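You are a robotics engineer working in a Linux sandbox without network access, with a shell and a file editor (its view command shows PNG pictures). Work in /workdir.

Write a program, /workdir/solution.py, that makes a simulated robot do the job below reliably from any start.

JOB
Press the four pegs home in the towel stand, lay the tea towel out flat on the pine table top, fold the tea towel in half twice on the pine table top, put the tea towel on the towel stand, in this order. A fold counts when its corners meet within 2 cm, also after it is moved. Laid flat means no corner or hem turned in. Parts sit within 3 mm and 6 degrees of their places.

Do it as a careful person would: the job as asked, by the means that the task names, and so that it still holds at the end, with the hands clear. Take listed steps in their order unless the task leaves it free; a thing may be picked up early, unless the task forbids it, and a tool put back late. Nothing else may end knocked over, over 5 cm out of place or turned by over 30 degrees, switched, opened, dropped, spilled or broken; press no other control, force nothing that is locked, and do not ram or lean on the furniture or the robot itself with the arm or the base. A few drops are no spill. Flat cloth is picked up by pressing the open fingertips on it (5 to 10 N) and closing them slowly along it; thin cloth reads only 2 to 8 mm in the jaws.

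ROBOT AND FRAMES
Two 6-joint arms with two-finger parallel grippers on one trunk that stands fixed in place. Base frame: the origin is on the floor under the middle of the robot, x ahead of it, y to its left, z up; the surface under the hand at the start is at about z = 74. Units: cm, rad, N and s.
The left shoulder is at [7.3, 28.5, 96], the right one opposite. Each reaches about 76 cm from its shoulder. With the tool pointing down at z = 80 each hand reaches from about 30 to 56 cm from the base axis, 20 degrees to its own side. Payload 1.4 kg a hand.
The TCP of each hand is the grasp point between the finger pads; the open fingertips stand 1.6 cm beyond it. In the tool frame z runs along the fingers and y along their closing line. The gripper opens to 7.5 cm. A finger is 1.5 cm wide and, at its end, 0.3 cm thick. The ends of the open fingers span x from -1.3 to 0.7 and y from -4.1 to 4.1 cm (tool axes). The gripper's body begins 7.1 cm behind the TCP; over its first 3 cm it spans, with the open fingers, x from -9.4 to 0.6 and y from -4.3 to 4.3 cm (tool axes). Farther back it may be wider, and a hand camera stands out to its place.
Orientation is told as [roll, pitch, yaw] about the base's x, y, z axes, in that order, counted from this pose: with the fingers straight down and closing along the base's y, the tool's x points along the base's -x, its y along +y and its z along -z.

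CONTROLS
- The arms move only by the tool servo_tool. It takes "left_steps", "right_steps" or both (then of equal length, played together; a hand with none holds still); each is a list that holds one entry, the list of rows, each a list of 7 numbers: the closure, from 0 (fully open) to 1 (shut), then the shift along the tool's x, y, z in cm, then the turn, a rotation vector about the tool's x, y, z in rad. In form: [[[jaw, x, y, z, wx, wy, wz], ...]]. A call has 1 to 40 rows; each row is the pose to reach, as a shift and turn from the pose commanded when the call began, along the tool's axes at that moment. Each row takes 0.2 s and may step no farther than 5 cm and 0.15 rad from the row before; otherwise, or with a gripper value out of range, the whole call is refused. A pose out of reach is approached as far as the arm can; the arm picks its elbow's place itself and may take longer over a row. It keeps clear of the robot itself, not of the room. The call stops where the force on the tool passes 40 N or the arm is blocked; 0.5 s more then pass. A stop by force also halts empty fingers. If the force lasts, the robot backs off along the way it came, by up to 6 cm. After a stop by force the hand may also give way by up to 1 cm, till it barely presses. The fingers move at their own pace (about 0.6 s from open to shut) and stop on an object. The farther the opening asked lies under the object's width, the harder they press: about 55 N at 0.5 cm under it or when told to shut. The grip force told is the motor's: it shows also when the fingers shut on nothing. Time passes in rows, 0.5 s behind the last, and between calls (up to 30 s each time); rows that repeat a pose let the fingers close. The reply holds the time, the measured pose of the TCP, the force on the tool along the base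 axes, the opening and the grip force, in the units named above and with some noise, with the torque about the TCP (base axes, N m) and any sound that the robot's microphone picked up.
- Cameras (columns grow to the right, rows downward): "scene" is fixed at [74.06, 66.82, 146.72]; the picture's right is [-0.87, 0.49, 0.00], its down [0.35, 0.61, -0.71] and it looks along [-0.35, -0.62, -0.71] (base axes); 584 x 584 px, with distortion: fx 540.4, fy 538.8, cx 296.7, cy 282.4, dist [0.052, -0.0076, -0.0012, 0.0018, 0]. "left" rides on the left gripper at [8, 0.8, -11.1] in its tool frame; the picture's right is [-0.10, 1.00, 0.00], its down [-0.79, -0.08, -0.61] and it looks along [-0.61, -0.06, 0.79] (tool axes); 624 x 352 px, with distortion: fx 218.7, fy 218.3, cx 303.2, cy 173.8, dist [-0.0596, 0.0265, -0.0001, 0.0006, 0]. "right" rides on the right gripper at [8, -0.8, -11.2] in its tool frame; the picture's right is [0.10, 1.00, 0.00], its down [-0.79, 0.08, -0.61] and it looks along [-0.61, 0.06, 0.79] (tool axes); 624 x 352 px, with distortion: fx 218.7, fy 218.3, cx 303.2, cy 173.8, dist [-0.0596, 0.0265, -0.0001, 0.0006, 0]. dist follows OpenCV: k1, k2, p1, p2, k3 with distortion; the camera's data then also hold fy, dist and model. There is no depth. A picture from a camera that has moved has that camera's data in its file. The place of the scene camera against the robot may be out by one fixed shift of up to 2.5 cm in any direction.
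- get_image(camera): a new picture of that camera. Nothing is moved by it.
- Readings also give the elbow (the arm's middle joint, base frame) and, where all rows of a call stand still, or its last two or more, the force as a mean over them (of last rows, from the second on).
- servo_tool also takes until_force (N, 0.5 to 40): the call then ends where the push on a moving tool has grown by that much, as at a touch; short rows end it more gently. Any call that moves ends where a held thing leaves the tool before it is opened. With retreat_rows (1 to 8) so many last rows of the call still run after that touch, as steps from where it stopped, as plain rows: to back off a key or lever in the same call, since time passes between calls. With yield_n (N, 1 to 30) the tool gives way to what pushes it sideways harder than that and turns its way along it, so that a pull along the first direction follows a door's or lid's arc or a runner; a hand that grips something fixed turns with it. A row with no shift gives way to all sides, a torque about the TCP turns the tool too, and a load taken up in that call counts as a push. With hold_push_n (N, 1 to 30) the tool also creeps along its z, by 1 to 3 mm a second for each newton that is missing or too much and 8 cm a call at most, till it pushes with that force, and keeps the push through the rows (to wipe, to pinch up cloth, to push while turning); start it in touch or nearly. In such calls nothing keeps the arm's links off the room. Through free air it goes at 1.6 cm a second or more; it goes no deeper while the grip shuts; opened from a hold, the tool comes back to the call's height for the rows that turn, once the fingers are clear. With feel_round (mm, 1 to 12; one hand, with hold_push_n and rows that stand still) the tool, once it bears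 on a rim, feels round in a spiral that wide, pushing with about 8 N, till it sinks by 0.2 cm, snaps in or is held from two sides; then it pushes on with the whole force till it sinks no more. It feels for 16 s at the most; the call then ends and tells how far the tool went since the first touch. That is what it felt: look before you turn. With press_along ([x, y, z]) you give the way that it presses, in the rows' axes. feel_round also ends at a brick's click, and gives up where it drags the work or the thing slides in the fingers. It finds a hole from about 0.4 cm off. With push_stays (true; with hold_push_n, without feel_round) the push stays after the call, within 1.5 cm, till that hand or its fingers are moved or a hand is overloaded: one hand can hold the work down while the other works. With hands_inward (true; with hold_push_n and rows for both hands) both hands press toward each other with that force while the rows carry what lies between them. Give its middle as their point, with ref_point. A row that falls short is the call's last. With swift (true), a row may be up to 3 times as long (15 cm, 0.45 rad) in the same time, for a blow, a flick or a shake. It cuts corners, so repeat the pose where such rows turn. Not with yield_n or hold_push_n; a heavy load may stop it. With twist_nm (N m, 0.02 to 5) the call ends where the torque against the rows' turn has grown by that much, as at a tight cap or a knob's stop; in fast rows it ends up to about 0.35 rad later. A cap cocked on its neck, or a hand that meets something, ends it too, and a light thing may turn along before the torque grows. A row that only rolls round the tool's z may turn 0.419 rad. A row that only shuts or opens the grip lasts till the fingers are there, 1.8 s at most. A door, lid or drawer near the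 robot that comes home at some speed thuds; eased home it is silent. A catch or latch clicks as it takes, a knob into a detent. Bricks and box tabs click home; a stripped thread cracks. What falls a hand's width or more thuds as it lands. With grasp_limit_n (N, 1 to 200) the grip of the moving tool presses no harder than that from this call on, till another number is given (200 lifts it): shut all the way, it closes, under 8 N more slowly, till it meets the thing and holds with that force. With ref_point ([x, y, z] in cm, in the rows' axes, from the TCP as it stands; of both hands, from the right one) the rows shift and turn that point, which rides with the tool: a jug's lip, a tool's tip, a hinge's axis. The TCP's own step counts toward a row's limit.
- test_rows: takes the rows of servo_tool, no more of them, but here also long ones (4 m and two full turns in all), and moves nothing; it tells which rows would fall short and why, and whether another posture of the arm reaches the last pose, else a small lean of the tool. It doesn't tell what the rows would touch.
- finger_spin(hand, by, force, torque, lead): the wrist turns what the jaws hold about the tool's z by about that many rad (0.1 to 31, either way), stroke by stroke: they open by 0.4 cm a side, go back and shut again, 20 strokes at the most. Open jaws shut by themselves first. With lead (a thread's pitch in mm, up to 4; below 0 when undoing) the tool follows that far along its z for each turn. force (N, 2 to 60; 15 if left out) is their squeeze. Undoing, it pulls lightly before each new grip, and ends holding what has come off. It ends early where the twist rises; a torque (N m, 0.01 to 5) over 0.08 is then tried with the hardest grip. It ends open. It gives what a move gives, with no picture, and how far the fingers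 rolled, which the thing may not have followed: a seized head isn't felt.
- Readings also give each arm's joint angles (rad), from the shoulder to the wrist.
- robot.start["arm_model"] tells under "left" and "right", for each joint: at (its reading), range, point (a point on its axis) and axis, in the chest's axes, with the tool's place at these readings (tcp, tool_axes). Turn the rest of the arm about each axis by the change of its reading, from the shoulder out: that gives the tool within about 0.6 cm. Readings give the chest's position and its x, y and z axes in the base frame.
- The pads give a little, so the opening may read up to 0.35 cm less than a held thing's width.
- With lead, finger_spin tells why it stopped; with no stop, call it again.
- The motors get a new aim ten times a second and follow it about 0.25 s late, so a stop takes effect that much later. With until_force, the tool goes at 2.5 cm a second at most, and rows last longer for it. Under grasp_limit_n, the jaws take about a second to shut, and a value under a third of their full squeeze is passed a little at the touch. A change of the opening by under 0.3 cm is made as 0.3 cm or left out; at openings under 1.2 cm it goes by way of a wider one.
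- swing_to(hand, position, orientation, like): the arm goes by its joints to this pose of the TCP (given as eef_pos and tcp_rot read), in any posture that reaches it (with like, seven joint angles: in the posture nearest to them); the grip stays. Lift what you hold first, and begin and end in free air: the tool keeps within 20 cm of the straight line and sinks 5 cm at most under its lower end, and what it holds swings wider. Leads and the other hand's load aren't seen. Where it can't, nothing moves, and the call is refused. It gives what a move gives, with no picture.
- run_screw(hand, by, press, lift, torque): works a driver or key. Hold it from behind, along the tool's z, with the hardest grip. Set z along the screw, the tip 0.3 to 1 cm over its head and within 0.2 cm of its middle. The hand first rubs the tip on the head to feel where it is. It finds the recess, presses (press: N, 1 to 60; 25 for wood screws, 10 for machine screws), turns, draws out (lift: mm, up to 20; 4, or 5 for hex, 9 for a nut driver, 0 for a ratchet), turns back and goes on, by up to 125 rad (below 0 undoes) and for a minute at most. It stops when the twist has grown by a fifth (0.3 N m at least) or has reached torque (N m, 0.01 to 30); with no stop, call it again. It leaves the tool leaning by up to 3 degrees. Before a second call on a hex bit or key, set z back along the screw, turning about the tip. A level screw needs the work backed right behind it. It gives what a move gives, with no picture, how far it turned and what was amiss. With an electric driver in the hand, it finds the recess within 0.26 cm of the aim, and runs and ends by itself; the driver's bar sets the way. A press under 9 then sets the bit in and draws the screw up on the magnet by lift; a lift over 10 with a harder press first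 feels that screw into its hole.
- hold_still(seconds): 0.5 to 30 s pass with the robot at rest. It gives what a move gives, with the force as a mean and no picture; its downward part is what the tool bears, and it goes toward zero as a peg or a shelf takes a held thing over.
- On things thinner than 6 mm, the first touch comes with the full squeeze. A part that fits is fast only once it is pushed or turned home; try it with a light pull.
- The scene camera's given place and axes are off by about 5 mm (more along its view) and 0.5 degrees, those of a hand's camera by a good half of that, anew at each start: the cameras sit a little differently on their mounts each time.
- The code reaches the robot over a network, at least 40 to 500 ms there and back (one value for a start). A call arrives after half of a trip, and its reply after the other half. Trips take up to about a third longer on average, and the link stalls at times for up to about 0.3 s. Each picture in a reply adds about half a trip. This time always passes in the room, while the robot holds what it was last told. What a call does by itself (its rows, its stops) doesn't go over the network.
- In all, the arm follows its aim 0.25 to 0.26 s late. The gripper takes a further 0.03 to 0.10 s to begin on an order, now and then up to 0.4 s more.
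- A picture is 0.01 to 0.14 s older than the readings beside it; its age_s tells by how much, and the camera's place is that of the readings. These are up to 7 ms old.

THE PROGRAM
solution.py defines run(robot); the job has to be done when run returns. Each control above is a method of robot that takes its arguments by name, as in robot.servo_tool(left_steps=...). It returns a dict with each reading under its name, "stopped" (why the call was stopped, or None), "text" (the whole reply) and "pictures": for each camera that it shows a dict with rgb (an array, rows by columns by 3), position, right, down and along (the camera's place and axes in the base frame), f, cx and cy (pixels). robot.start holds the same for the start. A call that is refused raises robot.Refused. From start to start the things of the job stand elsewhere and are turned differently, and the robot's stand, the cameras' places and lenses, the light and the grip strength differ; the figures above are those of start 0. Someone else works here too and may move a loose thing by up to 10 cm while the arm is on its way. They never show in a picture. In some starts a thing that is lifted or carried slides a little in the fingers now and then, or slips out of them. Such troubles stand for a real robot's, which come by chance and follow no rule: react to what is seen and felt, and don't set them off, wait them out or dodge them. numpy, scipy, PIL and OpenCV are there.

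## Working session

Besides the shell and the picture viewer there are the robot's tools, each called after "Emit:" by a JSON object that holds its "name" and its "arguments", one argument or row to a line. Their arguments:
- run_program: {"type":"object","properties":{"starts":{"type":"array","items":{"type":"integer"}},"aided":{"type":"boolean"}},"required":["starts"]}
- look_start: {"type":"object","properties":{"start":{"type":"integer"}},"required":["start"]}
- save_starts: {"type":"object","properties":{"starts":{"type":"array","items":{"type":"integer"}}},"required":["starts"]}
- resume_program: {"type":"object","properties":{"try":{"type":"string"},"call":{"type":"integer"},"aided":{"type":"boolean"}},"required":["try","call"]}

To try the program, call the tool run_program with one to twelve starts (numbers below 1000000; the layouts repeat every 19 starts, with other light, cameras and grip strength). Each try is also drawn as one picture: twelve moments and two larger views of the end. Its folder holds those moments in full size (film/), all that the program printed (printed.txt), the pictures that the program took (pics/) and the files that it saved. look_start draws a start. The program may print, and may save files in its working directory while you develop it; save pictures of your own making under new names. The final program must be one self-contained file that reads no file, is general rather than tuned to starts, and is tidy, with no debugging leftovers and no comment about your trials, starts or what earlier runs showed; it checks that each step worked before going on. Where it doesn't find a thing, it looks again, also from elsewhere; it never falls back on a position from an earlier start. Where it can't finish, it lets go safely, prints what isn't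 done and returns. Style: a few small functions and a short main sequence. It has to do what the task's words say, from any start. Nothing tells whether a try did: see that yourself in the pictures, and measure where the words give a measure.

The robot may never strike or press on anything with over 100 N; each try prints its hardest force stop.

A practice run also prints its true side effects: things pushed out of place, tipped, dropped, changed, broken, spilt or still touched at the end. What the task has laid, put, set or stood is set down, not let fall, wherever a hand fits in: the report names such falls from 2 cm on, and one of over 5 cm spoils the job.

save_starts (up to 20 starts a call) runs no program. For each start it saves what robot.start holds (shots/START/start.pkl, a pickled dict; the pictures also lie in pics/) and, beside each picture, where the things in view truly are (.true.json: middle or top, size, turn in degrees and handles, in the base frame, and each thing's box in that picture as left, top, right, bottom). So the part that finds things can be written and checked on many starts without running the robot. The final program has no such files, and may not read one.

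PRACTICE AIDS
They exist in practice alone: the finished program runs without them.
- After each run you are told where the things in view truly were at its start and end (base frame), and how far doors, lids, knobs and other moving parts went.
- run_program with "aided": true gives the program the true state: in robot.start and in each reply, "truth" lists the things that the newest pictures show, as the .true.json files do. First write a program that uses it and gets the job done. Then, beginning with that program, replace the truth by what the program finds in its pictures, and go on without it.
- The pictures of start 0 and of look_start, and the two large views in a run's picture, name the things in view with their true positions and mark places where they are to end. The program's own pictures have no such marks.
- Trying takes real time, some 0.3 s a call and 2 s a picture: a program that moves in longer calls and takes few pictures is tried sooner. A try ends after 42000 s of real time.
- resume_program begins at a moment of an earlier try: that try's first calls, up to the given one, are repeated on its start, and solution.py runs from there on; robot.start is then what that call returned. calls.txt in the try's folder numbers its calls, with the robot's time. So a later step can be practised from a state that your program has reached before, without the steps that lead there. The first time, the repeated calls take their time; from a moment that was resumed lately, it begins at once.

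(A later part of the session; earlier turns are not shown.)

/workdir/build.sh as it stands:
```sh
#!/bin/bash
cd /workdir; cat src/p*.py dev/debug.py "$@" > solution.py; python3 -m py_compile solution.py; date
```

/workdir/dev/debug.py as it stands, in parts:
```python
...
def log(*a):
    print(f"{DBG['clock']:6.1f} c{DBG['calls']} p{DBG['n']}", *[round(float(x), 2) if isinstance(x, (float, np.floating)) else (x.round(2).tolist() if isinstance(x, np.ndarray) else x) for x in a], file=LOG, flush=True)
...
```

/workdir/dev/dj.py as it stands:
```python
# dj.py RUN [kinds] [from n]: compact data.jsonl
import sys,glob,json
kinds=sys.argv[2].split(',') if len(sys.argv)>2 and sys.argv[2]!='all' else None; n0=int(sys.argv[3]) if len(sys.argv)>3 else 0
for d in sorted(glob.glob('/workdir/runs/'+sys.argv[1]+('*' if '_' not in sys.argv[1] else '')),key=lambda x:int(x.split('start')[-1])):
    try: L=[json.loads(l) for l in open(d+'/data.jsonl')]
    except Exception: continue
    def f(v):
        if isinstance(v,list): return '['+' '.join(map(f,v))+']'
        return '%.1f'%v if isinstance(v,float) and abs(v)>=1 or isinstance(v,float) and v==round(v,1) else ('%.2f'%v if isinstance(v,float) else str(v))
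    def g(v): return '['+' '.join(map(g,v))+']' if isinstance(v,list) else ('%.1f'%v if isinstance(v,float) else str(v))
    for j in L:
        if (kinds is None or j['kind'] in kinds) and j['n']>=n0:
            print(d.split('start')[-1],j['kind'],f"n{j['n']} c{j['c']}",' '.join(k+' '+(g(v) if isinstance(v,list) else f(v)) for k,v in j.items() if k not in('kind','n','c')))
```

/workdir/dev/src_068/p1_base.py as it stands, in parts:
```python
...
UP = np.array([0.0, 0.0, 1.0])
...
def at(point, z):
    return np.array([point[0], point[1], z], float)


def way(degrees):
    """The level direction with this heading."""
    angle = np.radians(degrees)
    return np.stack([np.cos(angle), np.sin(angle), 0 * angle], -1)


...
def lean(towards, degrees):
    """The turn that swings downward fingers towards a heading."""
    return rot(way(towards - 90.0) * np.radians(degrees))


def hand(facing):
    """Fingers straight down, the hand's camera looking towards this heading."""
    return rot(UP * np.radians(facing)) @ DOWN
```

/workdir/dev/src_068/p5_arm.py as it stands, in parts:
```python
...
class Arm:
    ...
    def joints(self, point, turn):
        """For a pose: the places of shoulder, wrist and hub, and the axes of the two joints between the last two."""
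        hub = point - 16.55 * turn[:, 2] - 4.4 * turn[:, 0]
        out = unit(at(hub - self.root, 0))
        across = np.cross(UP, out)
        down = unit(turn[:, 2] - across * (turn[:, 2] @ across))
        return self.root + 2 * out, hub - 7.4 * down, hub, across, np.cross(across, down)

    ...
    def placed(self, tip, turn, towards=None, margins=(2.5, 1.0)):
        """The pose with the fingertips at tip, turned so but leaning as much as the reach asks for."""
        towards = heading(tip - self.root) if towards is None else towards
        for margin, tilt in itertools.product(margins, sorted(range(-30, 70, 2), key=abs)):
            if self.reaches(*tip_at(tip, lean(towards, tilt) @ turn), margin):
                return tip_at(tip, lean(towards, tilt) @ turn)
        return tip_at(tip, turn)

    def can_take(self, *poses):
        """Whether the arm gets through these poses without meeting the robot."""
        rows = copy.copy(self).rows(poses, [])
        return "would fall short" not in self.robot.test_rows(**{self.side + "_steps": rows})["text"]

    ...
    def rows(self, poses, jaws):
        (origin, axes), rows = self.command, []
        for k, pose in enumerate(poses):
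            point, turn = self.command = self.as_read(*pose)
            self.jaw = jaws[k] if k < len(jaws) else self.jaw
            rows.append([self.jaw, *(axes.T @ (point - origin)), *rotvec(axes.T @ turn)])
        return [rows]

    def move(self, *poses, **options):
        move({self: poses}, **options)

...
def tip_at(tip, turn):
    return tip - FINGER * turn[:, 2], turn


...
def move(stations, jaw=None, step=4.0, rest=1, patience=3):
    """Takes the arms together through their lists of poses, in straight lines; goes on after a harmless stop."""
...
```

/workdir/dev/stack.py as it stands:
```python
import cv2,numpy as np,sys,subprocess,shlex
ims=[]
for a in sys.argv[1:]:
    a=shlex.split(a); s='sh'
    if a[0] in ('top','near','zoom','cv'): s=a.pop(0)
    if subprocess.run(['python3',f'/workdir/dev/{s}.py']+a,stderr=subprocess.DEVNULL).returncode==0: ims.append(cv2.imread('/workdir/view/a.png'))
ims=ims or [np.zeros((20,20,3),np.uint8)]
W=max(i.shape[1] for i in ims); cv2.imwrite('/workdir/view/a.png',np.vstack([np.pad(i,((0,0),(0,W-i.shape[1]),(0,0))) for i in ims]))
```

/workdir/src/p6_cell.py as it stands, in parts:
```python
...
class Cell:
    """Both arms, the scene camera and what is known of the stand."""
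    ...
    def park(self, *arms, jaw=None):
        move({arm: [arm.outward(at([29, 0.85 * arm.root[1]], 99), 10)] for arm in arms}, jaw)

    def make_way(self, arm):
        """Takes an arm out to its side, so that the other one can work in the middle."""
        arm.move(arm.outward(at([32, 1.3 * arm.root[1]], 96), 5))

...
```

View /workdir/view/a.png

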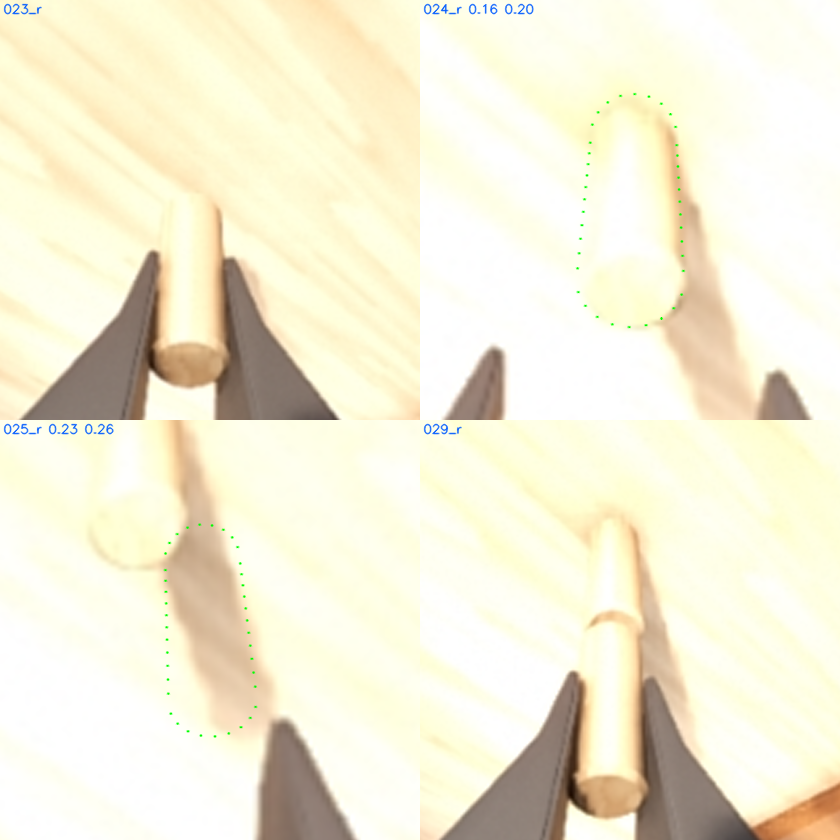

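```bash
cd /workdir; python3 dev/dj.py 088 pinch | cut -c1-200 | awk '{print}' | head -70
```

```text
1 pinch n72 c197 side right w 0.12 jaws [[-0.1 0.1 -0.8]] at [[0.0 0.0 0.2]] roll 2.2 tilt 0 open 3.4
1 pinch n77 c213 side left w 0.16 jaws [[0.6 -0.2 -1.1]] at [[-1.2 -1.3 1.0]] roll 2.8 tilt 0 open 3.4
1 pinch n83 c230 side right w 0.12 jaws [[-0.0 0.0 -0.9]] at [[-0.1 -0.1 0.2]] roll 2.3 tilt 1 open 3.4
1 pinch n87 c240 side left w 0.04 jaws [[1.2 -0.1 -0.9]] at [[-1.6 -0.7 0.4]] roll 2.1 tilt 0 open 3.4
2 pinch n72 c202 side right w 0.15 jaws [[0.0 0.1 -0.8]] at [[0.0 -0.5 0.1]] roll 2.2 tilt 1 open 3.4
2 pinch n77 c218 side left w 0.15 jaws [[0.4 -0.6 -0.8]] at [[-0.8 -0.9 0.2]] roll 2.1 tilt 0 open 3.4
2 pinch n83 c235 side right w 0.18 jaws [[0.2 -0.0 -1.8]] at [[-0.2 -0.6 0.1]] roll 2.4 tilt 0 open 3.4
2 pinch n87 c245 side left w 0.15 jaws [[0.1 -0.5 -1.2]] at [[-0.8 -0.9 0.1]] roll 2.1 tilt 0 open 3.4
2 pinch n112 c342 side left w 0.18 jaws [] at [] roll -2.4 tilt 0 open 3.4
3 pinch n70 c197 side right w 0.16 jaws [[-0.6 -0.0 -0.7]] at [[0.5 -0.6 0.2]] roll 2.6 tilt 0 open 3.4
3 pinch n75 c212 side left w 0.14 jaws [[-0.6 -0.0 -0.1]] at [[0.2 -0.3 -0.0]] roll 2.2 tilt 0 open 3.4
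3 pinch n81 c229 side right w 0.16 jaws [[-0.4 -0.0 -1.6]] at [[0.2 -0.7 0.1]] roll 2.8 tilt 1 open 3.4
3 pinch n85 c239 side left w 0.16 jaws [[0.1 0.0 -0.7]] at [[0.2 -0.7 0.1]] roll 2.3 tilt 0 open 3.4
3 pinch n91 c256 side right w 0.16 jaws [[-0.4 -0.0 -1.6]] at [[0.2 -0.6 0.3]] roll 2.6 tilt 1 open 3.4
3 pinch n95 c266 side left w 0.15 jaws [[0.1 0.1 -0.1]] at [[-0.1 -0.4 -0.0]] roll 2.5 tilt 0 open 3.4
3 pinch n118 c360 side left w 0.13 jaws [] at [] roll -2.5 tilt 0 open 3.4
4 pinch n69 c195 side right w 0.15 jaws [[-0.1 0.0 -0.8]] at [[0.1 -0.3 0.2]] roll 2.4 tilt 1 open 3.4
4 pinch n74 c210 side left w 0.17 jaws [[0.6 -0.2 -0.4]] at [[-0.9 -0.7 0.2]] roll 2.7 tilt 0 open 3.4
4 pinch n80 c227 side right w 0.13 jaws [[-0.2 -0.1 -0.9]] at [[0.2 -0.7 0.2]] roll 2.8 tilt 1 open 3.4
4 pinch n84 c237 side left w 0.17 jaws [[1.0 0.1 0.5]] at [[-1.1 -0.6 -0.2]] roll 2.3 tilt 0 open 3.4
5 pinch n70 c201 side right w 0.19 jaws [[0.0 -0.0 -1.5]] at [[-0.0 -0.5 0.3]] roll 2.3 tilt 0 open 3.4
5 pinch n75 c217 side left w 0.17 jaws [[0.6 -0.3 0.2]] at [[-0.9 -0.7 0.1]] roll 2.8 tilt 0 open 3.4
5 pinch n82 c237 side right w 0.19 jaws [[0.1 -0.1 -1.5]] at [[-0.0 -0.5 0.6]] roll 2.4 tilt 1 open 3.4
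5 pinch n86 c247 side left w 0.17 jaws [[0.3 -0.1 -1.1]] at [[-1.2 -0.4 0.5]] roll 2.5 tilt 0 open 3.4
6 pinch n70 c195 side right w 0.12 jaws [[-0.4 0.3 -1.0]] at [[0.2 -0.4 0.2]] roll 2.5 tilt 0 open 3.4
6 pinch n75 c211 side left w 0.15 jaws [[0.2 -0.2 -0.1]] at [[-0.4 -1.0 0.4]] roll 2.5 tilt 0 open 3.4
6 pinch n82 c231 side right w 0.15 jaws [[-0.0 0.2 -1.3]] at [[0.1 -0.6 0.5]] roll 2.6 tilt 1 open 3.4
6 pinch n86 c241 side left w 0.15 jaws [[0.1 -0.1 -0.2]] at [[-0.3 -0.8 0.1]] roll 2.3 tilt 0 open 3.4
7 pinch n70 c201 side right w 0.14 jaws [[-0.2 0.2 -0.8]] at [[0.3 -0.4 0.1]] roll 2.3 tilt 1 open 3.5
7 pinch n75 c217 side left w 0.16 jaws [[0.3 -0.1 -1.0]] at [[-0.6 -0.6 0.8]] roll 2.3 tilt 0 open 3.4
7 pinch n81 c234 side right w 0.1 jaws [[-0.8 -0.1 -1.0]] at [[0.7 -0.3 0.1]] roll 2.9 tilt 1 open 3.4
7 pinch n85 c244 side left w 0.16 jaws [[-0.0 0.0 -1.3]] at [[-0.8 -0.8 -0.0]] roll 2.5 tilt 0 open 3.5
7 pinch n106 c325 side left w 0.18 jaws [] at [] roll -2.5 tilt 0 open 3.4
8 pinch n70 c197 side right w 0.18 jaws [[0.3 0.1 -1.3]] at [[-0.2 -0.5 0.0]] roll 2.3 tilt 0 open 3.4
8 pinch n75 c212 side left w 0.16 jaws [[0.0 -0.4 -0.1]] at [[-0.3 -1.1 0.1]] roll 2.5 tilt 0 open 3.4
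8 pinch n82 c232 side right w 0.19 jaws [[0.7 0.1 -1.6]] at [[-0.4 -0.6 0.5]] roll 2.5 tilt 0 open 3.4
8 pinch n86 c242 side left w 0.16 jaws [[0.4 -0.3 0.2]] at [[-0.7 -1.1 0.3]] roll 3.0 tilt 0 open 3.3
9 pinch n71 c197 side right w 0.11 jaws [[-0.6 -0.1 -0.9]] at [[0.5 0.1 0.3]] roll 2.1 tilt 0 open 3.5
9 pinch n76 c213 side left w 0.19 jaws [[1.0 -0.3 0.3]] at [[-1.1 -1.0 0.4]] roll 2.6 tilt 0 open 3.4
9 pinch n83 c233 side right w 0.15 jaws [[-0.6 -0.1 -0.9]] at [[0.4 -0.2 0.5]] roll 2.4 tilt 1 open 3.4
9 pinch n87 c243 side left w 0.15 jaws [[0.5 -0.1 -1.0]] at [[-0.8 -0.3 1.3]] roll 2.4 tilt 0 open 3.4
10 pinch n74 c204 side right w 0.17 jaws [[-0.5 0.2 -0.0]] at [[0.5 -0.6 0.2]] roll 2.3 tilt 1 open 3.4
10 pinch n79 c220 side left w 0.17 jaws [[0.4 -0.3 0.0]] at [[-0.7 -1.0 0.2]] roll 2.4 tilt 0 open 3.4
10 pinch n86 c240 side right w 0.2 jaws [[-0.9 0.0 -0.0]] at [[1.0 -0.3 0.3]] roll 2.6 tilt 0 open 3.4
10 pinch n90 c250 side left w 0.17 jaws [[-0.2 -0.2 -1.2]] at [[-0.9 -0.8 0.6]] roll 2.5 tilt 0 open 3.4
10 pinch n97 c270 side right w 0.2 jaws [[0.1 0.1 -0.1]] at [[-0.1 -0.5 0.2]] roll 2.6 tilt 0 open 3.4
10 pinch n101 c280 side left w 0.17 jaws [[0.0 -0.2 -0.9]] at [[-0.4 -0.9 0.3]] roll 2.8 tilt 0 open 3.4
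11 pinch n71 c200 side right w 0.03 jaws [[0.9 -0.0 -1.2]] at [[-0.9 -0.8 0.4]] roll 2.5 tilt 0 open 3.4
11 pinch n76 c215 side left w 0.15 jaws [[0.3 -0.0 -0.3]] at [[-0.6 -0.6 0.0]] roll 2.1 tilt 0 open 3.4
```

```bash
cd /workdir; python3 dev/dj.py 088_start4 corner,spot 85 | cut -c1-200; python3 dev/dj.py 088 edge,spot | cut -c1-120 | paste - - | cut -c1-150; for s in 2 3 5 6 7 8 9; do python3 dev/dj.py 088_start$s corner,slide,face,reach 96 | head -8 | cut -c1-200; done; ls runs/088_start0
```

```text
4 corner n85 c241 which D inward 25 found [27.3 -9.8] true [[0.2 0.4 -0.3]]
4 corner n86 c242 which C inward 115 found [59.1 -22.0] true [[0.1 0.2 0.1]]
4 corner n87 c245 which D inward 25 found [28.8 -9.2] true [[0.3 0.6 0.1]]
4 corner n88 c246 which C inward 115 found None true [[0.3 0.1 0.1]]
4 corner n89 c249 which D inward 25 found [29.1 -8.7] true [[0.2 0.5 0.1]]
4 corner n90 c250 which C inward 115 found None true [[0.1 0.3 0.1]]
4 corner n91 c253 which D inward 25 found [29.5 -9.5] true [[0.2 0.5 0.1]]
4 corner n92 c254 which C inward 115 found None true [[0.4 0.1 0.1]]
4 corner n93 c257 which D inward 25 found [29.2 -8.4] true [[0.3 0.4 0.1]]
4 corner n94 c258 which C inward 115 found None true [[-0.0 0.4 0.1]]
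4 corner n95 c261 which D inward 25 found [29.4 -9.7] true [[0.2 0.4 0.1]]
4 corner n96 c262 which C inward 115 found None true [[0.7 -0.4 0.1]]
1 edge n66 c184 x 29.2	1 spot n67 c186 spot [29.2 -7.5 74.0] stand [51.9 34.4 -20.0]
2 edge n65 c186 x 29.0	2 spot n66 c188 spot [29.0 -7.5 74.0] stand [50.0 41.8 8.1]
3 edge n64 c184 x 29.1	3 spot n65 c186 spot [29.1 -7.5 74.0] stand [50.8 34.3 25.2]
4 edge n63 c182 x 29.4	4 spot n64 c184 spot [29.4 -8.8 74.0] stand [52.1 24.2 -25.6]
5 edge n63 c186 x None	5 edge n64 c188 x 29.3
5 spot n65 c190 spot [29.3 -7.5 74.0] stand [49.7 34.3 20.9]	6 edge n64 c182 x 29.5
6 spot n65 c184 spot [29.5 -7.5 74.0] stand [50.1 34.0 -6.0]	7 edge n64 c188 x 29.1
7 spot n65 c190 spot [29.1 -7.5 74.0] stand [49.1 41.3 16.3]	8 edge n64 c184 x 29.2
8 spot n65 c186 spot [29.2 -7.5 74.0] stand [50.0 30.8 18.2]	9 edge n65 c184 x 29.2
9 spot n66 c186 spot [29.2 -7.5 74.0] stand [50.6 35.5 -5.1]	10 edge n66 c186 x None
10 edge n67 c188 x 28.8	10 spot n68 c190 spot [28.8 -8.0 74.0] stand [51.9 29.4 15.3]
11 edge n64 c184 x 29.6	11 spot n65 c186 spot [29.6 -7.5 74.0] stand [51.3 37.1 -10.2]
2 corner n100 c292 which AD inward 26 found [28.9 -7.2] true [[-0.0 -4.2 0.5] [-0.1 -0.4 0.1]]
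2 corner n102 c301 which AD inward 26 found [28.8 -7.7] true [[-0.0 -4.2 0.6] [-0.1 -0.3 0.1]]
2 slide n103 c307 asked [-2.0 -0.0] went [[-2.2 0.1 -0.2] [-1.9 0.2 0.0] [-1.9 0.2 0.0] [-1.9 0.2 -1.1]]
2 corner n104 c309 which AD inward 26 found [28.5 -11.0] true [[-0.3 -0.3 0.4] [-0.1 3.6 -1.0]]
2 slide n105 c316 asked [-1.8 -0.0] went [[-1.8 0.4 -1.5] [-2.2 -0.3 0.0] [-2.2 -0.2 0.0] [0.2 0.4 -2.8]]
2 corner n106 c318 which AD inward 26 found [26.6 -10.7] true [[-0.1 -0.2 -1.1] [1.9 2.8 -3.8]]
2 face n108 c333 side right w 0.24 jaws [[-0.4 0.2 -1.1]] at [[-2.6 -0.9 -1.1] [-1.4 2.5 -3.8]] lean 31
2 reach n108 c333 r [-0.3 -0.1]
3 corner n96 c270 which D inward 25 found [29.2 -9.4] true [[0.5 0.1 0.1]]
3 corner n97 c271 which C inward 115 found [62.1 -19.4] true [[0.0 0.4 0.1]]
3 corner n98 c274 which D inward 25 found [28.7 -8.4] true [[0.5 0.2 0.1]]
3 corner n99 c275 which C inward 115 found [61.2 -19.6] true [[0.0 0.4 0.1]]
3 corner n108 c314 which AD inward 26 found [30.3 -9.7] true [[0.2 -2.5 0.8] [-0.2 0.0 0.1]]
3 corner n110 c323 which AD inward 26 found [30.1 -9.9] true [[0.3 -2.5 0.7] [-0.1 0.2 0.1]]
3 slide n111 c332 asked [-3.2 -0.0] went [[-3.4 -0.7 -0.2] [-3.0 0.3 0.0] [-3.1 0.3 0.0] [-3.1 -0.7 -1.3]]
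3 corner n112 c334 which AD inward 26 found [26.9 -10.6] true [[0.0 -2.4 0.5] [-0.1 0.1 -1.2]]
5 corner n99 c289 which AD inward 26 found [29.8 -7.8] true [[-0.3 -0.7 0.9] [-0.4 0.5 0.1]]
5 corner n101 c298 which AD inward 26 found [29.8 -8.7] true [[-0.3 -0.2 0.4] [-0.3 1.2 0.1]]
5 slide n102 c304 asked [-2.7 -0.0] went [[-2.8 0.3 -0.4] [-2.6 0.3 0.0] [-2.7 0.3 0.0] [-2.4 0.2 -1.3]]
5 corner n103 c306 which AD inward 26 found [27.1 -8.8] true [[-0.2 0.2 0.0] [0.1 1.4 -1.2]]
5 face n105 c315 side right w 7.5 jaws [[1.4 3.4 4.8] [0.1 3.8 5.8]] at [[-2.7 -0.4 0.0] [-2.6 0.8 -1.2]] lean 21
6 corner n99 c287 which AD inward 26 found [30.1 -9.6] true [[-0.5 -0.1 0.8] [-0.3 1.9 0.1]]
6 corner n101 c296 which AD inward 26 found [29.7 -10.1] true [[-0.3 0.1 0.6] [-0.2 1.9 0.1]]
6 slide n102 c303 asked [-2.5 -0.0] went [[-2.5 0.0 -0.5] [-2.5 0.0 0.0] [-2.5 -0.1 0.0] [-2.0 0.1 -1.5]]
6 corner n103 c305 which AD inward 26 found [27.2 -10.1] true [[-0.3 0.1 0.1] [0.3 1.8 -1.4]]
6 face n105 c314 side right w 7.5 jaws [[1.3 3.2 4.5] [-0.6 3.6 5.8]] at [[-2.7 -0.6 0.1] [-2.6 1.2 -1.4]] lean 22
7 corner n96 c284 which AD inward 25 found [27.6 -7.4] true [[0.0 -1.5 0.4] [-0.3 0.1 -0.3]]
7 corner n98 c293 which AD inward 25 found [27.4 -7.6] true [[0.1 -1.6 0.4] [-0.2 -0.0 -0.3]]
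7 slide n99 c299 asked [-0.6 -0.0] went [[-0.9 -0.2 -0.2] [-0.8 0.0 0.0] [-0.8 0.0 0.0] [-0.5 -0.1 -1.1]]
7 corner n100 c301 which AD inward 25 found [27.4 -8.7] true [[-0.3 -0.4 0.2] [-0.3 1.1 -1.4]]
7 face n102 c316 side right w 0.25 jaws [[0.5 0.3 -2.0] [-0.5 0.3 -1.7]] at [[-2.0 -0.9 0.2] [-2.3 0.6 -1.4]] lean 34
7 reach n102 c316 r [-0.4 -0.1]
7 corner n103 c318 which K inward -55 found [33.1 8.9] true [[-0.2 0.3 1.5]]
7 corner n107 c329 which BC inward 31 found [29.3 -6.3] true [[0.3 1.1 0.1] [-0.7 0.2 0.1]]
8 corner n97 c286 which AD inward 27 found [29.8 -7.5] true [[0.4 -2.1 0.4] [-0.1 -0.3 0.1]]
8 corner n99 c295 which AD inward 27 found [29.7 -7.6] true [[0.3 -2.1 0.4] [-0.1 -0.3 0.1]]
8 slide n100 c303 asked [-2.8 -0.0] went [[-2.8 -0.4 0.0] [-2.3 0.3 0.0] [-2.3 0.2 0.0] [-2.8 -0.5 -0.4]]
8 corner n101 c305 which AD inward 27 found [26.9 -8.0] true [[0.3 -2.1 0.4] [-0.2 -0.4 -0.3]]
8 face n103 c320 side right w 0.26 jaws [[2.8 -0.1 -1.8] [0.9 0.3 -2.3]] at [[-1.7 -2.6 0.4] [-2.6 -1.1 -0.3]] lean 31
8 reach n103 c320 r [-0.2 0.0]
8 corner n104 c322 which K inward -53 found [33.0 8.1] true [[-0.3 0.4 1.6]]
9 corner n100 c287 which AD inward 25 found [29.6 -6.5] true [[-0.4 0.1 0.4] [-0.7 0.2 0.1]]
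9 corner n102 c296 which AD inward 25 found [29.2 -7.1] true [[-0.4 0.0 0.4] [-0.6 0.3 0.1]]
9 slide n103 c302 asked [-2.3 -0.0] went [[-2.2 -0.1 -0.8] [-2.1 -0.1 0.0] [-2.1 -0.1 0.0] [-2.0 -0.1 -1.1]]
9 corner n104 c304 which AD inward 25 found [27.2 -7.2] true [[-0.5 0.2 -0.4] [-0.5 0.4 -1.0]]
9 face n106 c314 side right w 7.5 jaws [[1.3 3.3 4.3] [1.0 3.5 4.8]] at [[-2.6 -0.4 -0.4] [-2.7 -0.2 -1.0]] lean 21
calls.txt
data.jsonl
film
film.png
fits.pk
log.txt
pics
printed.txt
solution.py
v001_scene.pkl
v002_right.pkl
v003_right.pkl
v004_left.pkl
v005_left.pkl
v006_scene.pkl
v007_right.pkl
v008_right.pkl
v009_right.pkl
v010_right.pkl
v011_right.pkl
v012_scene.pkl
v013_left.pkl
v014_left.pkl
v015_left.pkl
v016_left.pkl
v017_left.pkl
v018_left.pkl
v019_left.pkl
v020_right.pkl
v021_right.pkl
v022_right.pkl
v023_right.pkl
v024_right.pkl
v025_right.pkl
v026_right.pkl
v027_right.pkl
v028_right.pkl
v029_right.pkl
v030_right.pkl
v031_scene.pkl
v032_left.pkl
v033_right.pkl
v034_right.pkl
v035_right.pkl
v036_right.pkl
v037_right.pkl
v038_right.pkl
v039_right.pkl
v040_scene.pkl
v041_left.pkl
v042_left.pkl
v043_left.pkl
v044_right.pkl
v045_right.pkl
v046_right.pkl
v047_right.pkl
v048_right.pkl
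v049_right.pkl
v050_right.pkl
v051_right.pkl
v052_right.pkl
v053_right.pkl
```

```bash
cd /workdir; cat dev/e4.py; tail -30 runs/085*/log.txt | cut -c1-200; tail -12 runs/088_start5/calls.txt | cut -c1-260; tail -3 runs/088_start8/calls.txt | cut -c1-400
```

```text
def st(tag):
    T = peek(); c = np.array(T['own_corners'])
    print(tag, 'AD', rel(c[0], c[3], 69).round(1), 'BC', rel(c[1], c[2], 69).round(1), 'top', round(T['top_z'] - 74, 1), 'rimz', (np.array(T['corners'])[:, 2] - 74).round(1))
    return c, np.array(T['corners'])
def press(arm, tip, facing, force, stroke=np.zeros(3), jaw=0.85):
    point, turn = arm.placed(tip, hand(facing))
    arm.move((point + 7 * UP, turn), (point + 2.5 * UP, turn), jaw=jaw)
    settle({arm: tip + 2 * UP})
    p = at(arm.goal()[0], point[2])
    arm.move(arm.pressing(p, turn, force), arm.pressing(p + stroke, turn, force), step=1, rest=4)
    print('   tip', rel(arm.tip(), DBG['ref'][0], DBG['ref'][1]).round(1), end=' ')
    arm.move((arm.pose()[0] + 7 * UP, turn), step=2)
def experiment(robot):
    cell = resumed(robot, 0); L, R = cell.left, cell.right
    c, k = st('start')
    DBG['ref'] = at(c[1], 74), 114
    for inset in (5.0, 4.0, 3.0, 2.2):
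        press(R, DBG['ref'][0] + 0.2 * UP + inset * way(114), 24, 8); cell.make_way(R); st(f'B {inset}')
    DBG['ref'] = at(c[0], 74), 24
    for inset in (5.0, 4.0, 1.0, 3.2, 2.0):
        press(R, DBG['ref'][0] + 0.2 * UP + inset * way(24), 114, 8); cell.make_way(R); st(f'A {inset}')
304 455.9 s get_image
305 457.2 s servo_tool
306 457.4 s get_image
307 457.6 s test_rows
308 457.8 s test_rows
309 457.9 s test_rows
310 458.1 s test_rows
311 459.7 s servo_tool
312 460.6 s servo_tool
313 461.4 s servo_tool
314 461.6 s get_image
315 461.9 s get_image
324 428.4 s servo_tool
325 429.2 s servo_tool
326 430.0 s servo_tool
```

```bash
cd /workdir; python3 - <<'E'
import cv2,numpy as np,glob
ims=[]
for r in ('088_start5','088_start8'):
    f=sorted(glob.glob(f'runs/{r}/film/*')); print(f[-4:])
im=[cv2.imread(f'runs/{r}/film.png') for r in ('088_start5','088_start8')]
print(im[0].shape)
H,W=im[0].shape[:2]
cv2.imwrite('view/a.png',np.vstack([cv2.resize(i[int(H*0.58):],None,fx=0.75,fy=0.75,interpolation=cv2.INTER_AREA) for i in im]))
E
```

```text
['runs/088_start5/film/08_375s.png', 'runs/088_start5/film/09_407s.png', 'runs/088_start5/film/10_430s.png', 'runs/088_start5/film/11_462s.png']
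['runs/088_start8/film/08_306s.png', 'runs/088_start8/film/09_362s.png', 'runs/088_start8/film/10_385s.png', 'runs/088_start8/film/11_430s.png']
(1000, 1280, 3)
```

View /workdir/view/a.png

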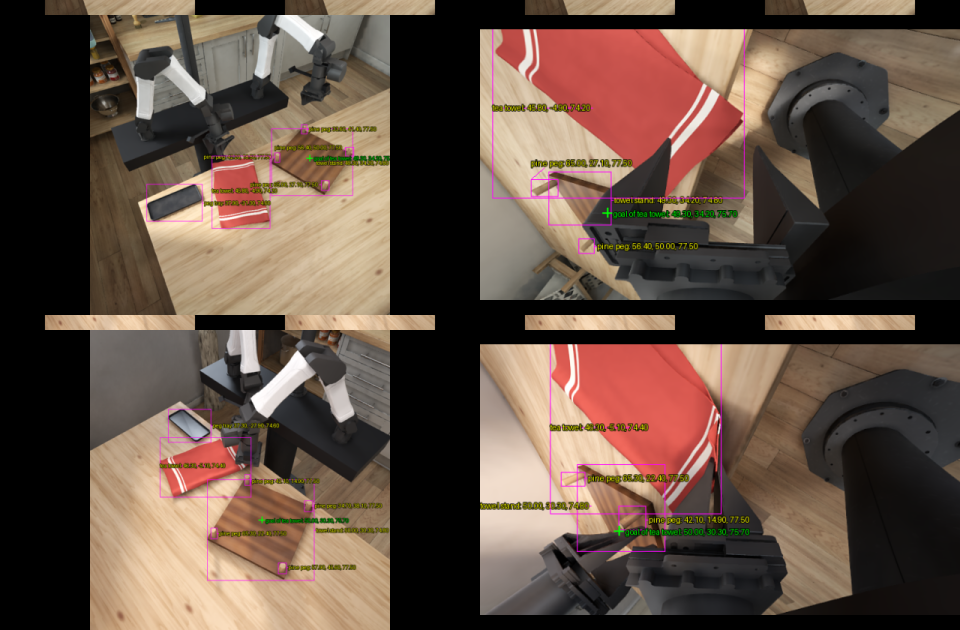

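```bash
cd /workdir; cat > dev/e7.py <<'E'
def experiment(robot):
    cell = Cell(robot); cell.park(cell.left, cell.right, jaw=0.0)
    for arm, side in ((cell.right, 90), (cell.left, -90)):
        cell.make_way(cell.left if arm is cell.right else cell.right)
        arm.move(arm.placed(np.array([36, -8, 84.]), hand(10 + side)))
        for y in (-10, -5):
            for inward in (-20, -10, 0, 10, 20):
                row = []
                for out, up in ((4.4, 6), (4.4, 3), (4.4, 0), (2.7, 1), (2.7, -2.4), (1, -2.4)):
                    def pose(tilt):
                        across = np.cos(np.radians(tilt)) * way(inward) + np.sin(np.radians(tilt)) * UP
                        return tip_at(np.array([29.5, y, 74]) - out * way(inward) + up * UP + 3.75 * across, lean(inward, tilt) @ hand(inward + side))
                    lo, hi = 0, 64
                    while hi - lo > 1:
                        m = (lo + hi) // 2
                        lo, hi = (m, hi) if arm.can_take(pose(m)) else (lo, m)
                    p, R = pose(lo); _, w, h, _, _ = arm.joints(p, R); cam = p + R @ [8, 0, -11.1]
                    row.append(lo)
                    if (out, up) in ((4.4, 0),): info = f'hub {h.round(1)} wrist {w.round(1)} cam {cam.round(1)} ' + robot.test_rows(**{arm.side + '_steps': copy.copy(arm).rows([pose(lo + 2)], [])})['text'][-150:].split('(')[-1][:50]
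                log(arm.side, y, inward, row, info)
        arm.move(arm.placed(np.array([36, -8, 90.]), hand(10 + side)))
E
./build.sh dev/e7.py
```

```text
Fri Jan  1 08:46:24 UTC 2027
```

Emit:
{"name": "run_program", "arguments": {
  "starts": [5]
}}

```text
start 5: the program ran to its end; ended at 139 s after 747 calls; force stops 0; side effects: none; picture: runs/089_start5/film.png
truly, at the start (base frame, cm): towel stand middle [49.5, 34.2, 74.8], turned -69.0 degrees; pine peg middle [38.3, -23.5, 77.4], turned -93.0 degrees; pine peg middle [38.0, -28.7, 77.4], turned -93.0 degrees; pine peg middle [37.7, -33.9, 77.4], turned -93.0 degrees; pine peg middle [37.4, -39.1, 77.4], turned -93.0 degrees; tea towel middle [58.4, -30.1, 75.2], its own corners [[44.1, -16.2, 74.1], [46.0, -40.5, 74.1], [71.2, -42.8, 74.1], [70.9, -19.5, 74.1]], 48% lying open; pine table top top [69.5, 40.0, 74.0], turned -90.0 degrees; towel stand top [49.5, 34.2, 75.7], turned -69.0 degrees; peg tray middle [37.8, -31.3, 74.6], turned -93.0 degrees
truly, at the end (base frame, cm): towel stand middle [49.5, 34.2, 74.8], turned -69.0 degrees; pine peg middle [38.3, -23.5, 77.4], turned -93.0 degrees; pine peg middle [38.0, -28.7, 77.4], turned -93.0 degrees; pine peg middle [37.7, -33.9, 77.4], turned -93.0 degrees; pine peg middle [37.4, -39.1, 77.4], turned -93.0 degrees; tea towel middle [58.4, -30.1, 75.2], its own corners [[44.1, -16.2, 74.1], [46.0, -40.5, 74.1], [71.2, -42.8, 74.1], [70.9, -19.5, 74.1]], 48% lying open; pine table top top [69.5, 40.0, 74.0], turned -90.0 degrees; towel stand top [49.5, 34.2, 75.7], turned -69.0 degrees; peg tray middle [37.8, -31.3, 74.6], turned -93.0 degrees
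real s 139
```

```bash
cd /workdir; cut -c18-200 runs/089*/log.txt
```

```text
ht -10 -20 [63, 57, 46, 54, 46, 50] hub [17.  -0.8 89.3] wrist [17.  -0.9 96.7] cam [ 16.5 -13.8  85.5] 5 cm and 0.035 rad; no clear posture reaches the l
ht -10 -10 [63, 53, 44, 51, 43, 47] hub [16.2 -3.2 89.7] wrist [15.7 -4.4 96.9] cam [ 17.7 -16.1  85.7] .4 cm and 0.035 rad; no clear posture reaches the 
ght -10 0 [58, 50, 42, 50, 41, 45] hub [15.7 -5.6 90. ] wrist [14.9 -7.8 97. ] cam [ 19.4 -18.   85.9] .5 cm and 0.035 rad; no clear posture reaches the 
ght -10 10 [43, 43, 39, 48, 39, 43] hub [16.  -7.9 90.5] wrist [ 14.8 -10.7  97.2] cam [ 21.6 -19.5  86.2] 4 cm and 0.017 rad; no clear posture reaches the l
ght -10 20 [33, 30, 30, 47, 38, 43] hub [18.4 -9.4 91.6] wrist [ 16.8 -12.   98.3] cam [ 25.2 -20.1  86.9] .5 cm and 0.017 rad; no clear posture reaches the 
ght -5 -20 [63, 57, 46, 54, 46, 50] hub [17.   4.2 89.3] wrist [17.1  4.5 96.7] cam [16.5 -8.8 85.5] 5 cm and 0.035 rad; no clear posture reaches the l
ght -5 -10 [63, 53, 44, 52, 43, 47] hub [16.2  1.8 89.7] wrist [15.9  0.9 97. ] cam [ 17.7 -11.1  85.7] .4 cm and 0.035 rad; no clear posture reaches the 
ght -5 0 [58, 50, 42, 49, 41, 45] hub [15.7 -0.6 90. ] wrist [15.1 -2.5 97.1] cam [ 19.4 -13.   85.9] .5 cm and 0.035 rad; no clear posture reaches the 
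ght -5 10 [43, 43, 39, 48, 39, 43] hub [16.  -2.9 90.5] wrist [15.1 -5.5 97.3] cam [ 21.6 -14.5  86.2] 4 cm and 0.017 rad; no clear posture reaches the l
ght -5 20 [33, 30, 30, 47, 38, 43] hub [18.4 -4.4 91.6] wrist [17.2 -6.9 98.4] cam [ 25.2 -15.1  86.9] .5 cm and 0.017 rad; no clear posture reaches the 
ft -10 -20 [34, 32, 31, 47, 39, 43] hub [ 18.1 -10.5  91.5] wrist [17.4 -8.1 98.5] cam [25.   0.2 86.8] y 0.4 cm and 0.017 rad; no clear posture reaches t
ft -10 -10 [45, 43, 40, 48, 39, 43] hub [ 15.7 -12.   90.3] wrist [15.2 -9.8 97.3] cam [21.3 -0.4 86.1] y 0.5 cm and 0.035 rad; no clear posture reaches t
ft -10 0 [59, 51, 41, 49, 40, 44] hub [ 16.  -14.4  90.2] wrist [ 15.7 -13.   97.4] cam [19.6 -2.  86. ]  by 0.4 cm and 0.017 rad; no clear posture reaches
ft -10 10 [63, 53, 44, 52, 43, 47] hub [ 16.2 -16.8  89.7] wrist [ 16.1 -16.5  97.1] cam [17.7 -3.9 85.7]  0.5 cm and 0.035 rad; no clear posture reaches th
ft -10 20 [60, 55, 45, 53, 46, 49] hub [ 17.3 -19.1  89.5] wrist [ 17.5 -20.   96.8] cam [16.7 -6.2 85.6]  0.5 cm and 0.035 rad; no clear posture reaches th
ft -5 -20 [34, 32, 31, 47, 39, 43] hub [18.1 -5.5 91.5] wrist [17.3 -3.1 98.4] cam [25.   5.2 86.8] y 0.4 cm and 0.017 rad; no clear posture reaches t
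ft -5 -10 [43, 43, 40, 47, 39, 43] hub [15.7 -7.  90.3] wrist [15.1 -4.7 97.3] cam [21.3  4.6 86.1] y 0.5 cm and 0.035 rad; no clear posture reaches t
ft -5 0 [59, 51, 41, 49, 40, 45] hub [16.  -9.4 90.2] wrist [15.6 -7.9 97.4] cam [19.6  3.  86. ]  by 0.4 cm and 0.017 rad; no clear posture reaches
ft -5 10 [63, 53, 44, 51, 43, 47] hub [ 16.2 -11.8  89.7] wrist [ 16.1 -11.4  97. ] cam [17.7  1.1 85.7]  0.5 cm and 0.035 rad; no clear posture reaches th
ft -5 20 [63, 56, 45, 53, 46, 49] hub [ 17.3 -14.1  89.5] wrist [ 17.5 -14.8  96.9] cam [16.7 -1.2 85.6]  0.5 cm and 0.035 rad; no clear posture reaches th
```

```bash
cd /workdir; cat dev/cv.py | head -20; python3 dev/stack.py "088_start4 86,88 500 full" "cv 088_start10 84,85,95,96 250"
```

```text
# cv.py RUN ns size [radius]: corner looks, rectified about the corner (x up, y left); green truth, blue found
exec(open('/workdir/dev/dv.py').read())
size=int(sys.argv[3]); rad=float(sys.argv[4]) if len(sys.argv)>4 else 7; T=[]
items=[(r,int(n)) for r in sys.argv[1].split(',') for n in sys.argv[2].split(',')] if sys.argv[2]!='-' else [(x.split(':')[0],int(x.split(':')[1])) for x in sys.argv[1].split(',')]
for r,n in items:
    v=saved(r,n); J=[json.loads(l) for l in open(rundir(r)+'/data.jsonl')]; j=[x for x in J if x['n']==n and x['kind']=='corner']
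    c=np.array([t for t in v.truth if t['name']=='tea towel'][0]['own_corners'])
    if j and j[0]['found']: o=np.array(j[0]['found']+[74.])
    else: o=at(c[norm(c-v.pose[0]).argmin()],74)
    s=np.linspace(rad,-rad,size); G=o+np.stack([s[:,None]+0*s,s[None]+0*s[:,None],0*s[None]*s[:,None]],-1)
    im=np.nan_to_num(sample(v.rgb,v.project(G))).astype(np.uint8); hid=np.nan_to_num(sample(v.hidden.astype(np.float32),v.project(G)))>0.5; im[hid]=im[hid]//2
    px=lambda p:tuple(int(x) for x in ((rad-(p-o)[1::-1])/2/rad*size*16))
    for k in range(4): cv2.circle(im,px(v.slide(c[k],74)),30,(0,255,0),-1,cv2.LINE_AA,4); cv2.putText(im,'ABCD'[k],tuple(x//16+3 for x in px(v.slide(c[k],74))),0,0.35,(0,200,0))
    if j and j[0]['found']: cv2.circle(im,px(o),30,(0,60,255),-1,cv2.LINE_AA,4)
    cv2.putText(im,r[-4:]+':'+v.name[:5],(3,13),0,0.42,(0,90,255),1,cv2.LINE_AA); T.append(im)
show(T,min(len(T),1200//size))
```

View /workdir/view/a.png

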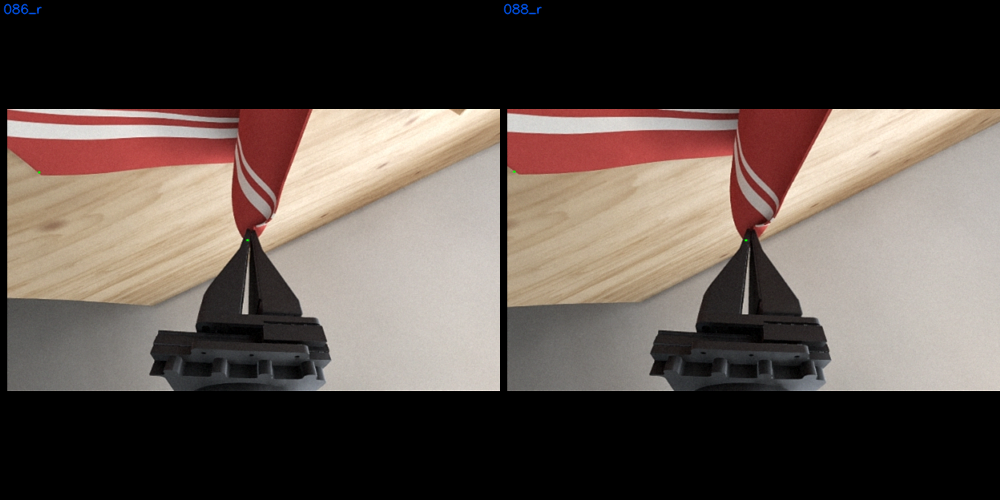

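```bash
cd /workdir; python3 dev/dj.py 088_start10 corner | cut -c1-120; python3 dev/stack.py "cv 088_start10:72,088_start10:84,088_start10:95,088_start9:81,088_start5:80 - 240 5" "cv 088_start5:99,088_start6:99,088_start8:97,088_start9:100,088_start7:107 - 240 5"
```

```text
10 corner n71 c197 which B inward 38 found [45.8 -40.2] true [[0.0 -0.3 0.1]]
10 corner n76 c213 which A inward -52 found [40.7 -3.2] true [[-0.4 0.3 0.1]]
10 corner n83 c233 which B inward 54 found [48.3 -33.8] true [[0.2 -0.8 0.1]]
10 corner n87 c243 which A inward -36 found [41.6 -3.4] true [[-0.3 0.4 0.7]]
10 corner n94 c263 which B inward 58 found [49.0 -34.6] true [[0.1 0.3 0.1]]
10 corner n98 c273 which A inward -32 found [39.8 -4.6] true [[-0.3 0.4 0.4]]
```

View /workdir/view/a.png

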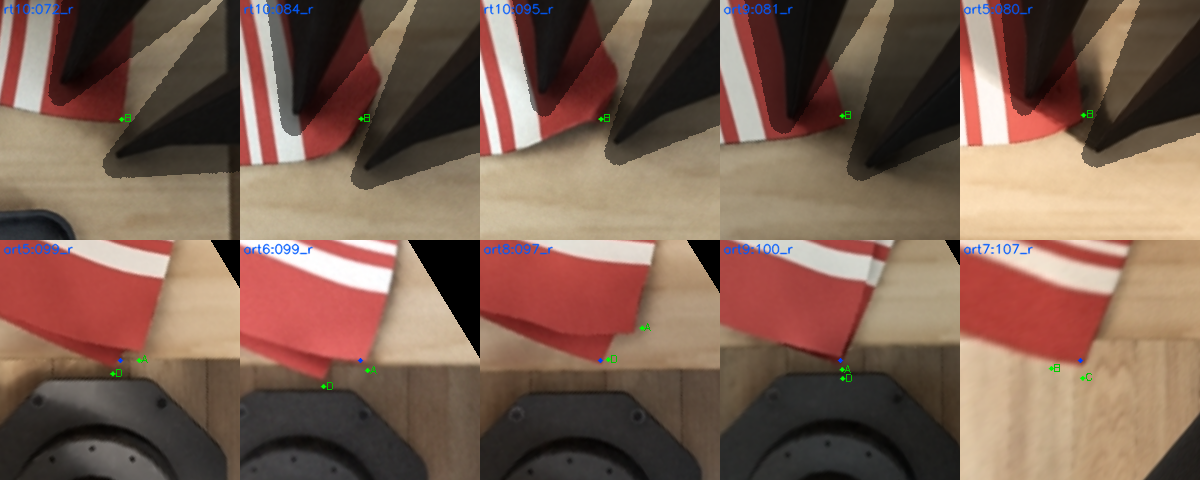

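```bash
cd /workdir; python3 - <<'E'
import json,glob,numpy as np
np.set_printoptions(precision=1,suppress=True,linewidth=200)
for run in ('084','088'):
  for d in sorted(glob.glob(f'runs/{run}*'),key=lambda x:int(x.split('start')[-1])):
    L=[json.loads(l) for l in open(d+'/data.jsonl')]
    o=[]
    for j in L:
        if j['kind']=='pinch' and j['side']=='right' and j['jaws']: o.append('P z%.1f x%.1f w%.2f at(%.1f %.1f %.1f)'%(j['jaws'][0][2],j['jaws'][0][0],j['w'],*j['at'][0]))
        if j['kind']=='flat': o.append('F BC%.1f z%.1f'%(j['sides'][1],j['z'][1]))
        if j['kind']=='iron1' and j['n']<125: o.append('BC '+str(np.array(j['BC'])))
    if o: print(d[5:],' | '.join(o)[:230])
E
```

```text
084_start0 P z-0.8 x-0.2 w0.14 at(0.2 -0.4 0.1) | F BC39.9 z0.4 | P z-1.2 x0.0 w0.15 at(0.0 -0.6 0.4) | BC [0.3 1.6 1.3]
084_start1 P z-0.9 x-0.2 w0.12 at(0.1 0.0 0.1) | F BC37.1 z0.4 | P z-1.6 x0.3 w0.16 at(0.0 -0.5 0.5)
084_start2 P z-0.8 x0.1 w0.12 at(-0.1 -0.6 0.1) | F BC36.5 z0.1 | P z-1.8 x-0.2 w0.18 at(-0.1 -0.7 0.1) | BC [0.3 0.9 1. ]
084_start4 P z-0.8 x-0.1 w0.13 at(0.1 -0.5 0.1) | F BC40.0 z0.1 | P z-1.1 x0.1 w0.17 at(-0.1 -0.8 0.1) | BC [0.6 1.2 1.2]
084_start7 P z-0.7 x-0.1 w0.14 at(0.0 -0.5 0.1) | F BC39.9 z0.2 | P z-0.8 x-0.9 w0.10 at(0.8 -0.2 0.1) | BC [0.8 1.2 1. ]
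084_start8 P z-0.7 x-0.1 w0.13 at(-0.0 -0.3 0.0) | F BC39.8 z0.4 | P z-1.5 x0.5 w0.18 at(-0.3 -0.4 0.4) | BC [-1.5  1.7  1. ]
084_start9 P z-0.9 x-0.5 w0.11 at(0.6 -0.0 0.3) | F BC39.0 z0.2 | P z-0.9 x-0.5 w0.11 at(0.4 -0.2 0.4) | F BC39.9 z0.1 | P z-0.8 x-0.6 w0.15 at(0.5 -0.4 0.3)
084_start10 P z-0.9 x-0.5 w0.17 at(0.5 -0.4 0.2) | F BC40.0 z0.2 | P z-1.7 x-0.8 w0.17 at(0.4 -0.9 0.3)
084_start11 P z-0.8 x0.3 w0.12 at(-0.3 -0.5 0.4) | F BC36.2 z0.3 | P z-1.6 x1.1 w0.15 at(-1.7 -1.0 0.6) | F BC40.0 z0.4 | P z-1.0 x0.1 w0.12 at(-0.1 -0.4 0.8) | BC [0.6 1.8 0.8]
088_start1 P z-0.8 x-0.1 w0.12 at(0.0 0.0 0.2) | F BC39.9 z0.2 | P z-0.9 x-0.0 w0.12 at(-0.1 -0.1 0.2)
088_start2 P z-0.8 x0.0 w0.15 at(0.0 -0.5 0.1) | F BC39.9 z0.1 | P z-1.8 x0.2 w0.18 at(-0.2 -0.6 0.1) | BC [ 1.1 -1.2  0.8]
088_start3 P z-0.7 x-0.6 w0.16 at(0.5 -0.6 0.2) | F BC40.0 z0.1 | P z-1.6 x-0.4 w0.16 at(0.2 -0.7 0.1) | F BC39.9 z0.3 | P z-1.6 x-0.4 w0.16 at(0.2 -0.6 0.3) | BC [ 1.3 -0.7  0.8]
088_start4 P z-0.8 x-0.1 w0.15 at(0.1 -0.3 0.2) | F BC39.9 z0.1 | P z-0.9 x-0.2 w0.13 at(0.2 -0.7 0.2)
088_start5 P z-1.5 x0.0 w0.19 at(-0.0 -0.5 0.3) | F BC39.7 z0.4 | P z-1.5 x0.1 w0.19 at(-0.0 -0.5 0.6) | BC [0.6 0.  1. ]
088_start6 P z-1.0 x-0.4 w0.12 at(0.2 -0.4 0.2) | F BC40.0 z0.4 | P z-1.3 x-0.0 w0.15 at(0.1 -0.6 0.5) | BC [ 1.4 -0.3  1.2]
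088_start7 P z-0.8 x-0.2 w0.14 at(0.3 -0.4 0.1) | F BC40.0 z0.1 | P z-1.0 x-0.8 w0.10 at(0.7 -0.3 0.1) | BC [ 2.1 -0.6  0.9]
088_start8 P z-1.3 x0.3 w0.18 at(-0.2 -0.5 0.0) | F BC39.7 z0.5 | P z-1.6 x0.7 w0.19 at(-0.4 -0.6 0.5) | BC [0.5 0.1 1.1]
088_start9 P z-0.9 x-0.6 w0.11 at(0.5 0.1 0.3) | F BC39.9 z0.5 | P z-0.9 x-0.6 w0.15 at(0.4 -0.2 0.5) | BC [1.2 0.3 0.8]
088_start10 P z-0.0 x-0.5 w0.17 at(0.5 -0.6 0.2) | F BC38.7 z0.1 | P z-0.0 x-0.9 w0.20 at(1.0 -0.3 0.3) | F BC39.0 z0.1 | P z-0.1 x0.1 w0.20 at(-0.1 -0.5 0.2) | F BC38.8 z0.1
088_start11 P z-1.2 x0.9 w0.03 at(-0.9 -0.8 0.4)
```

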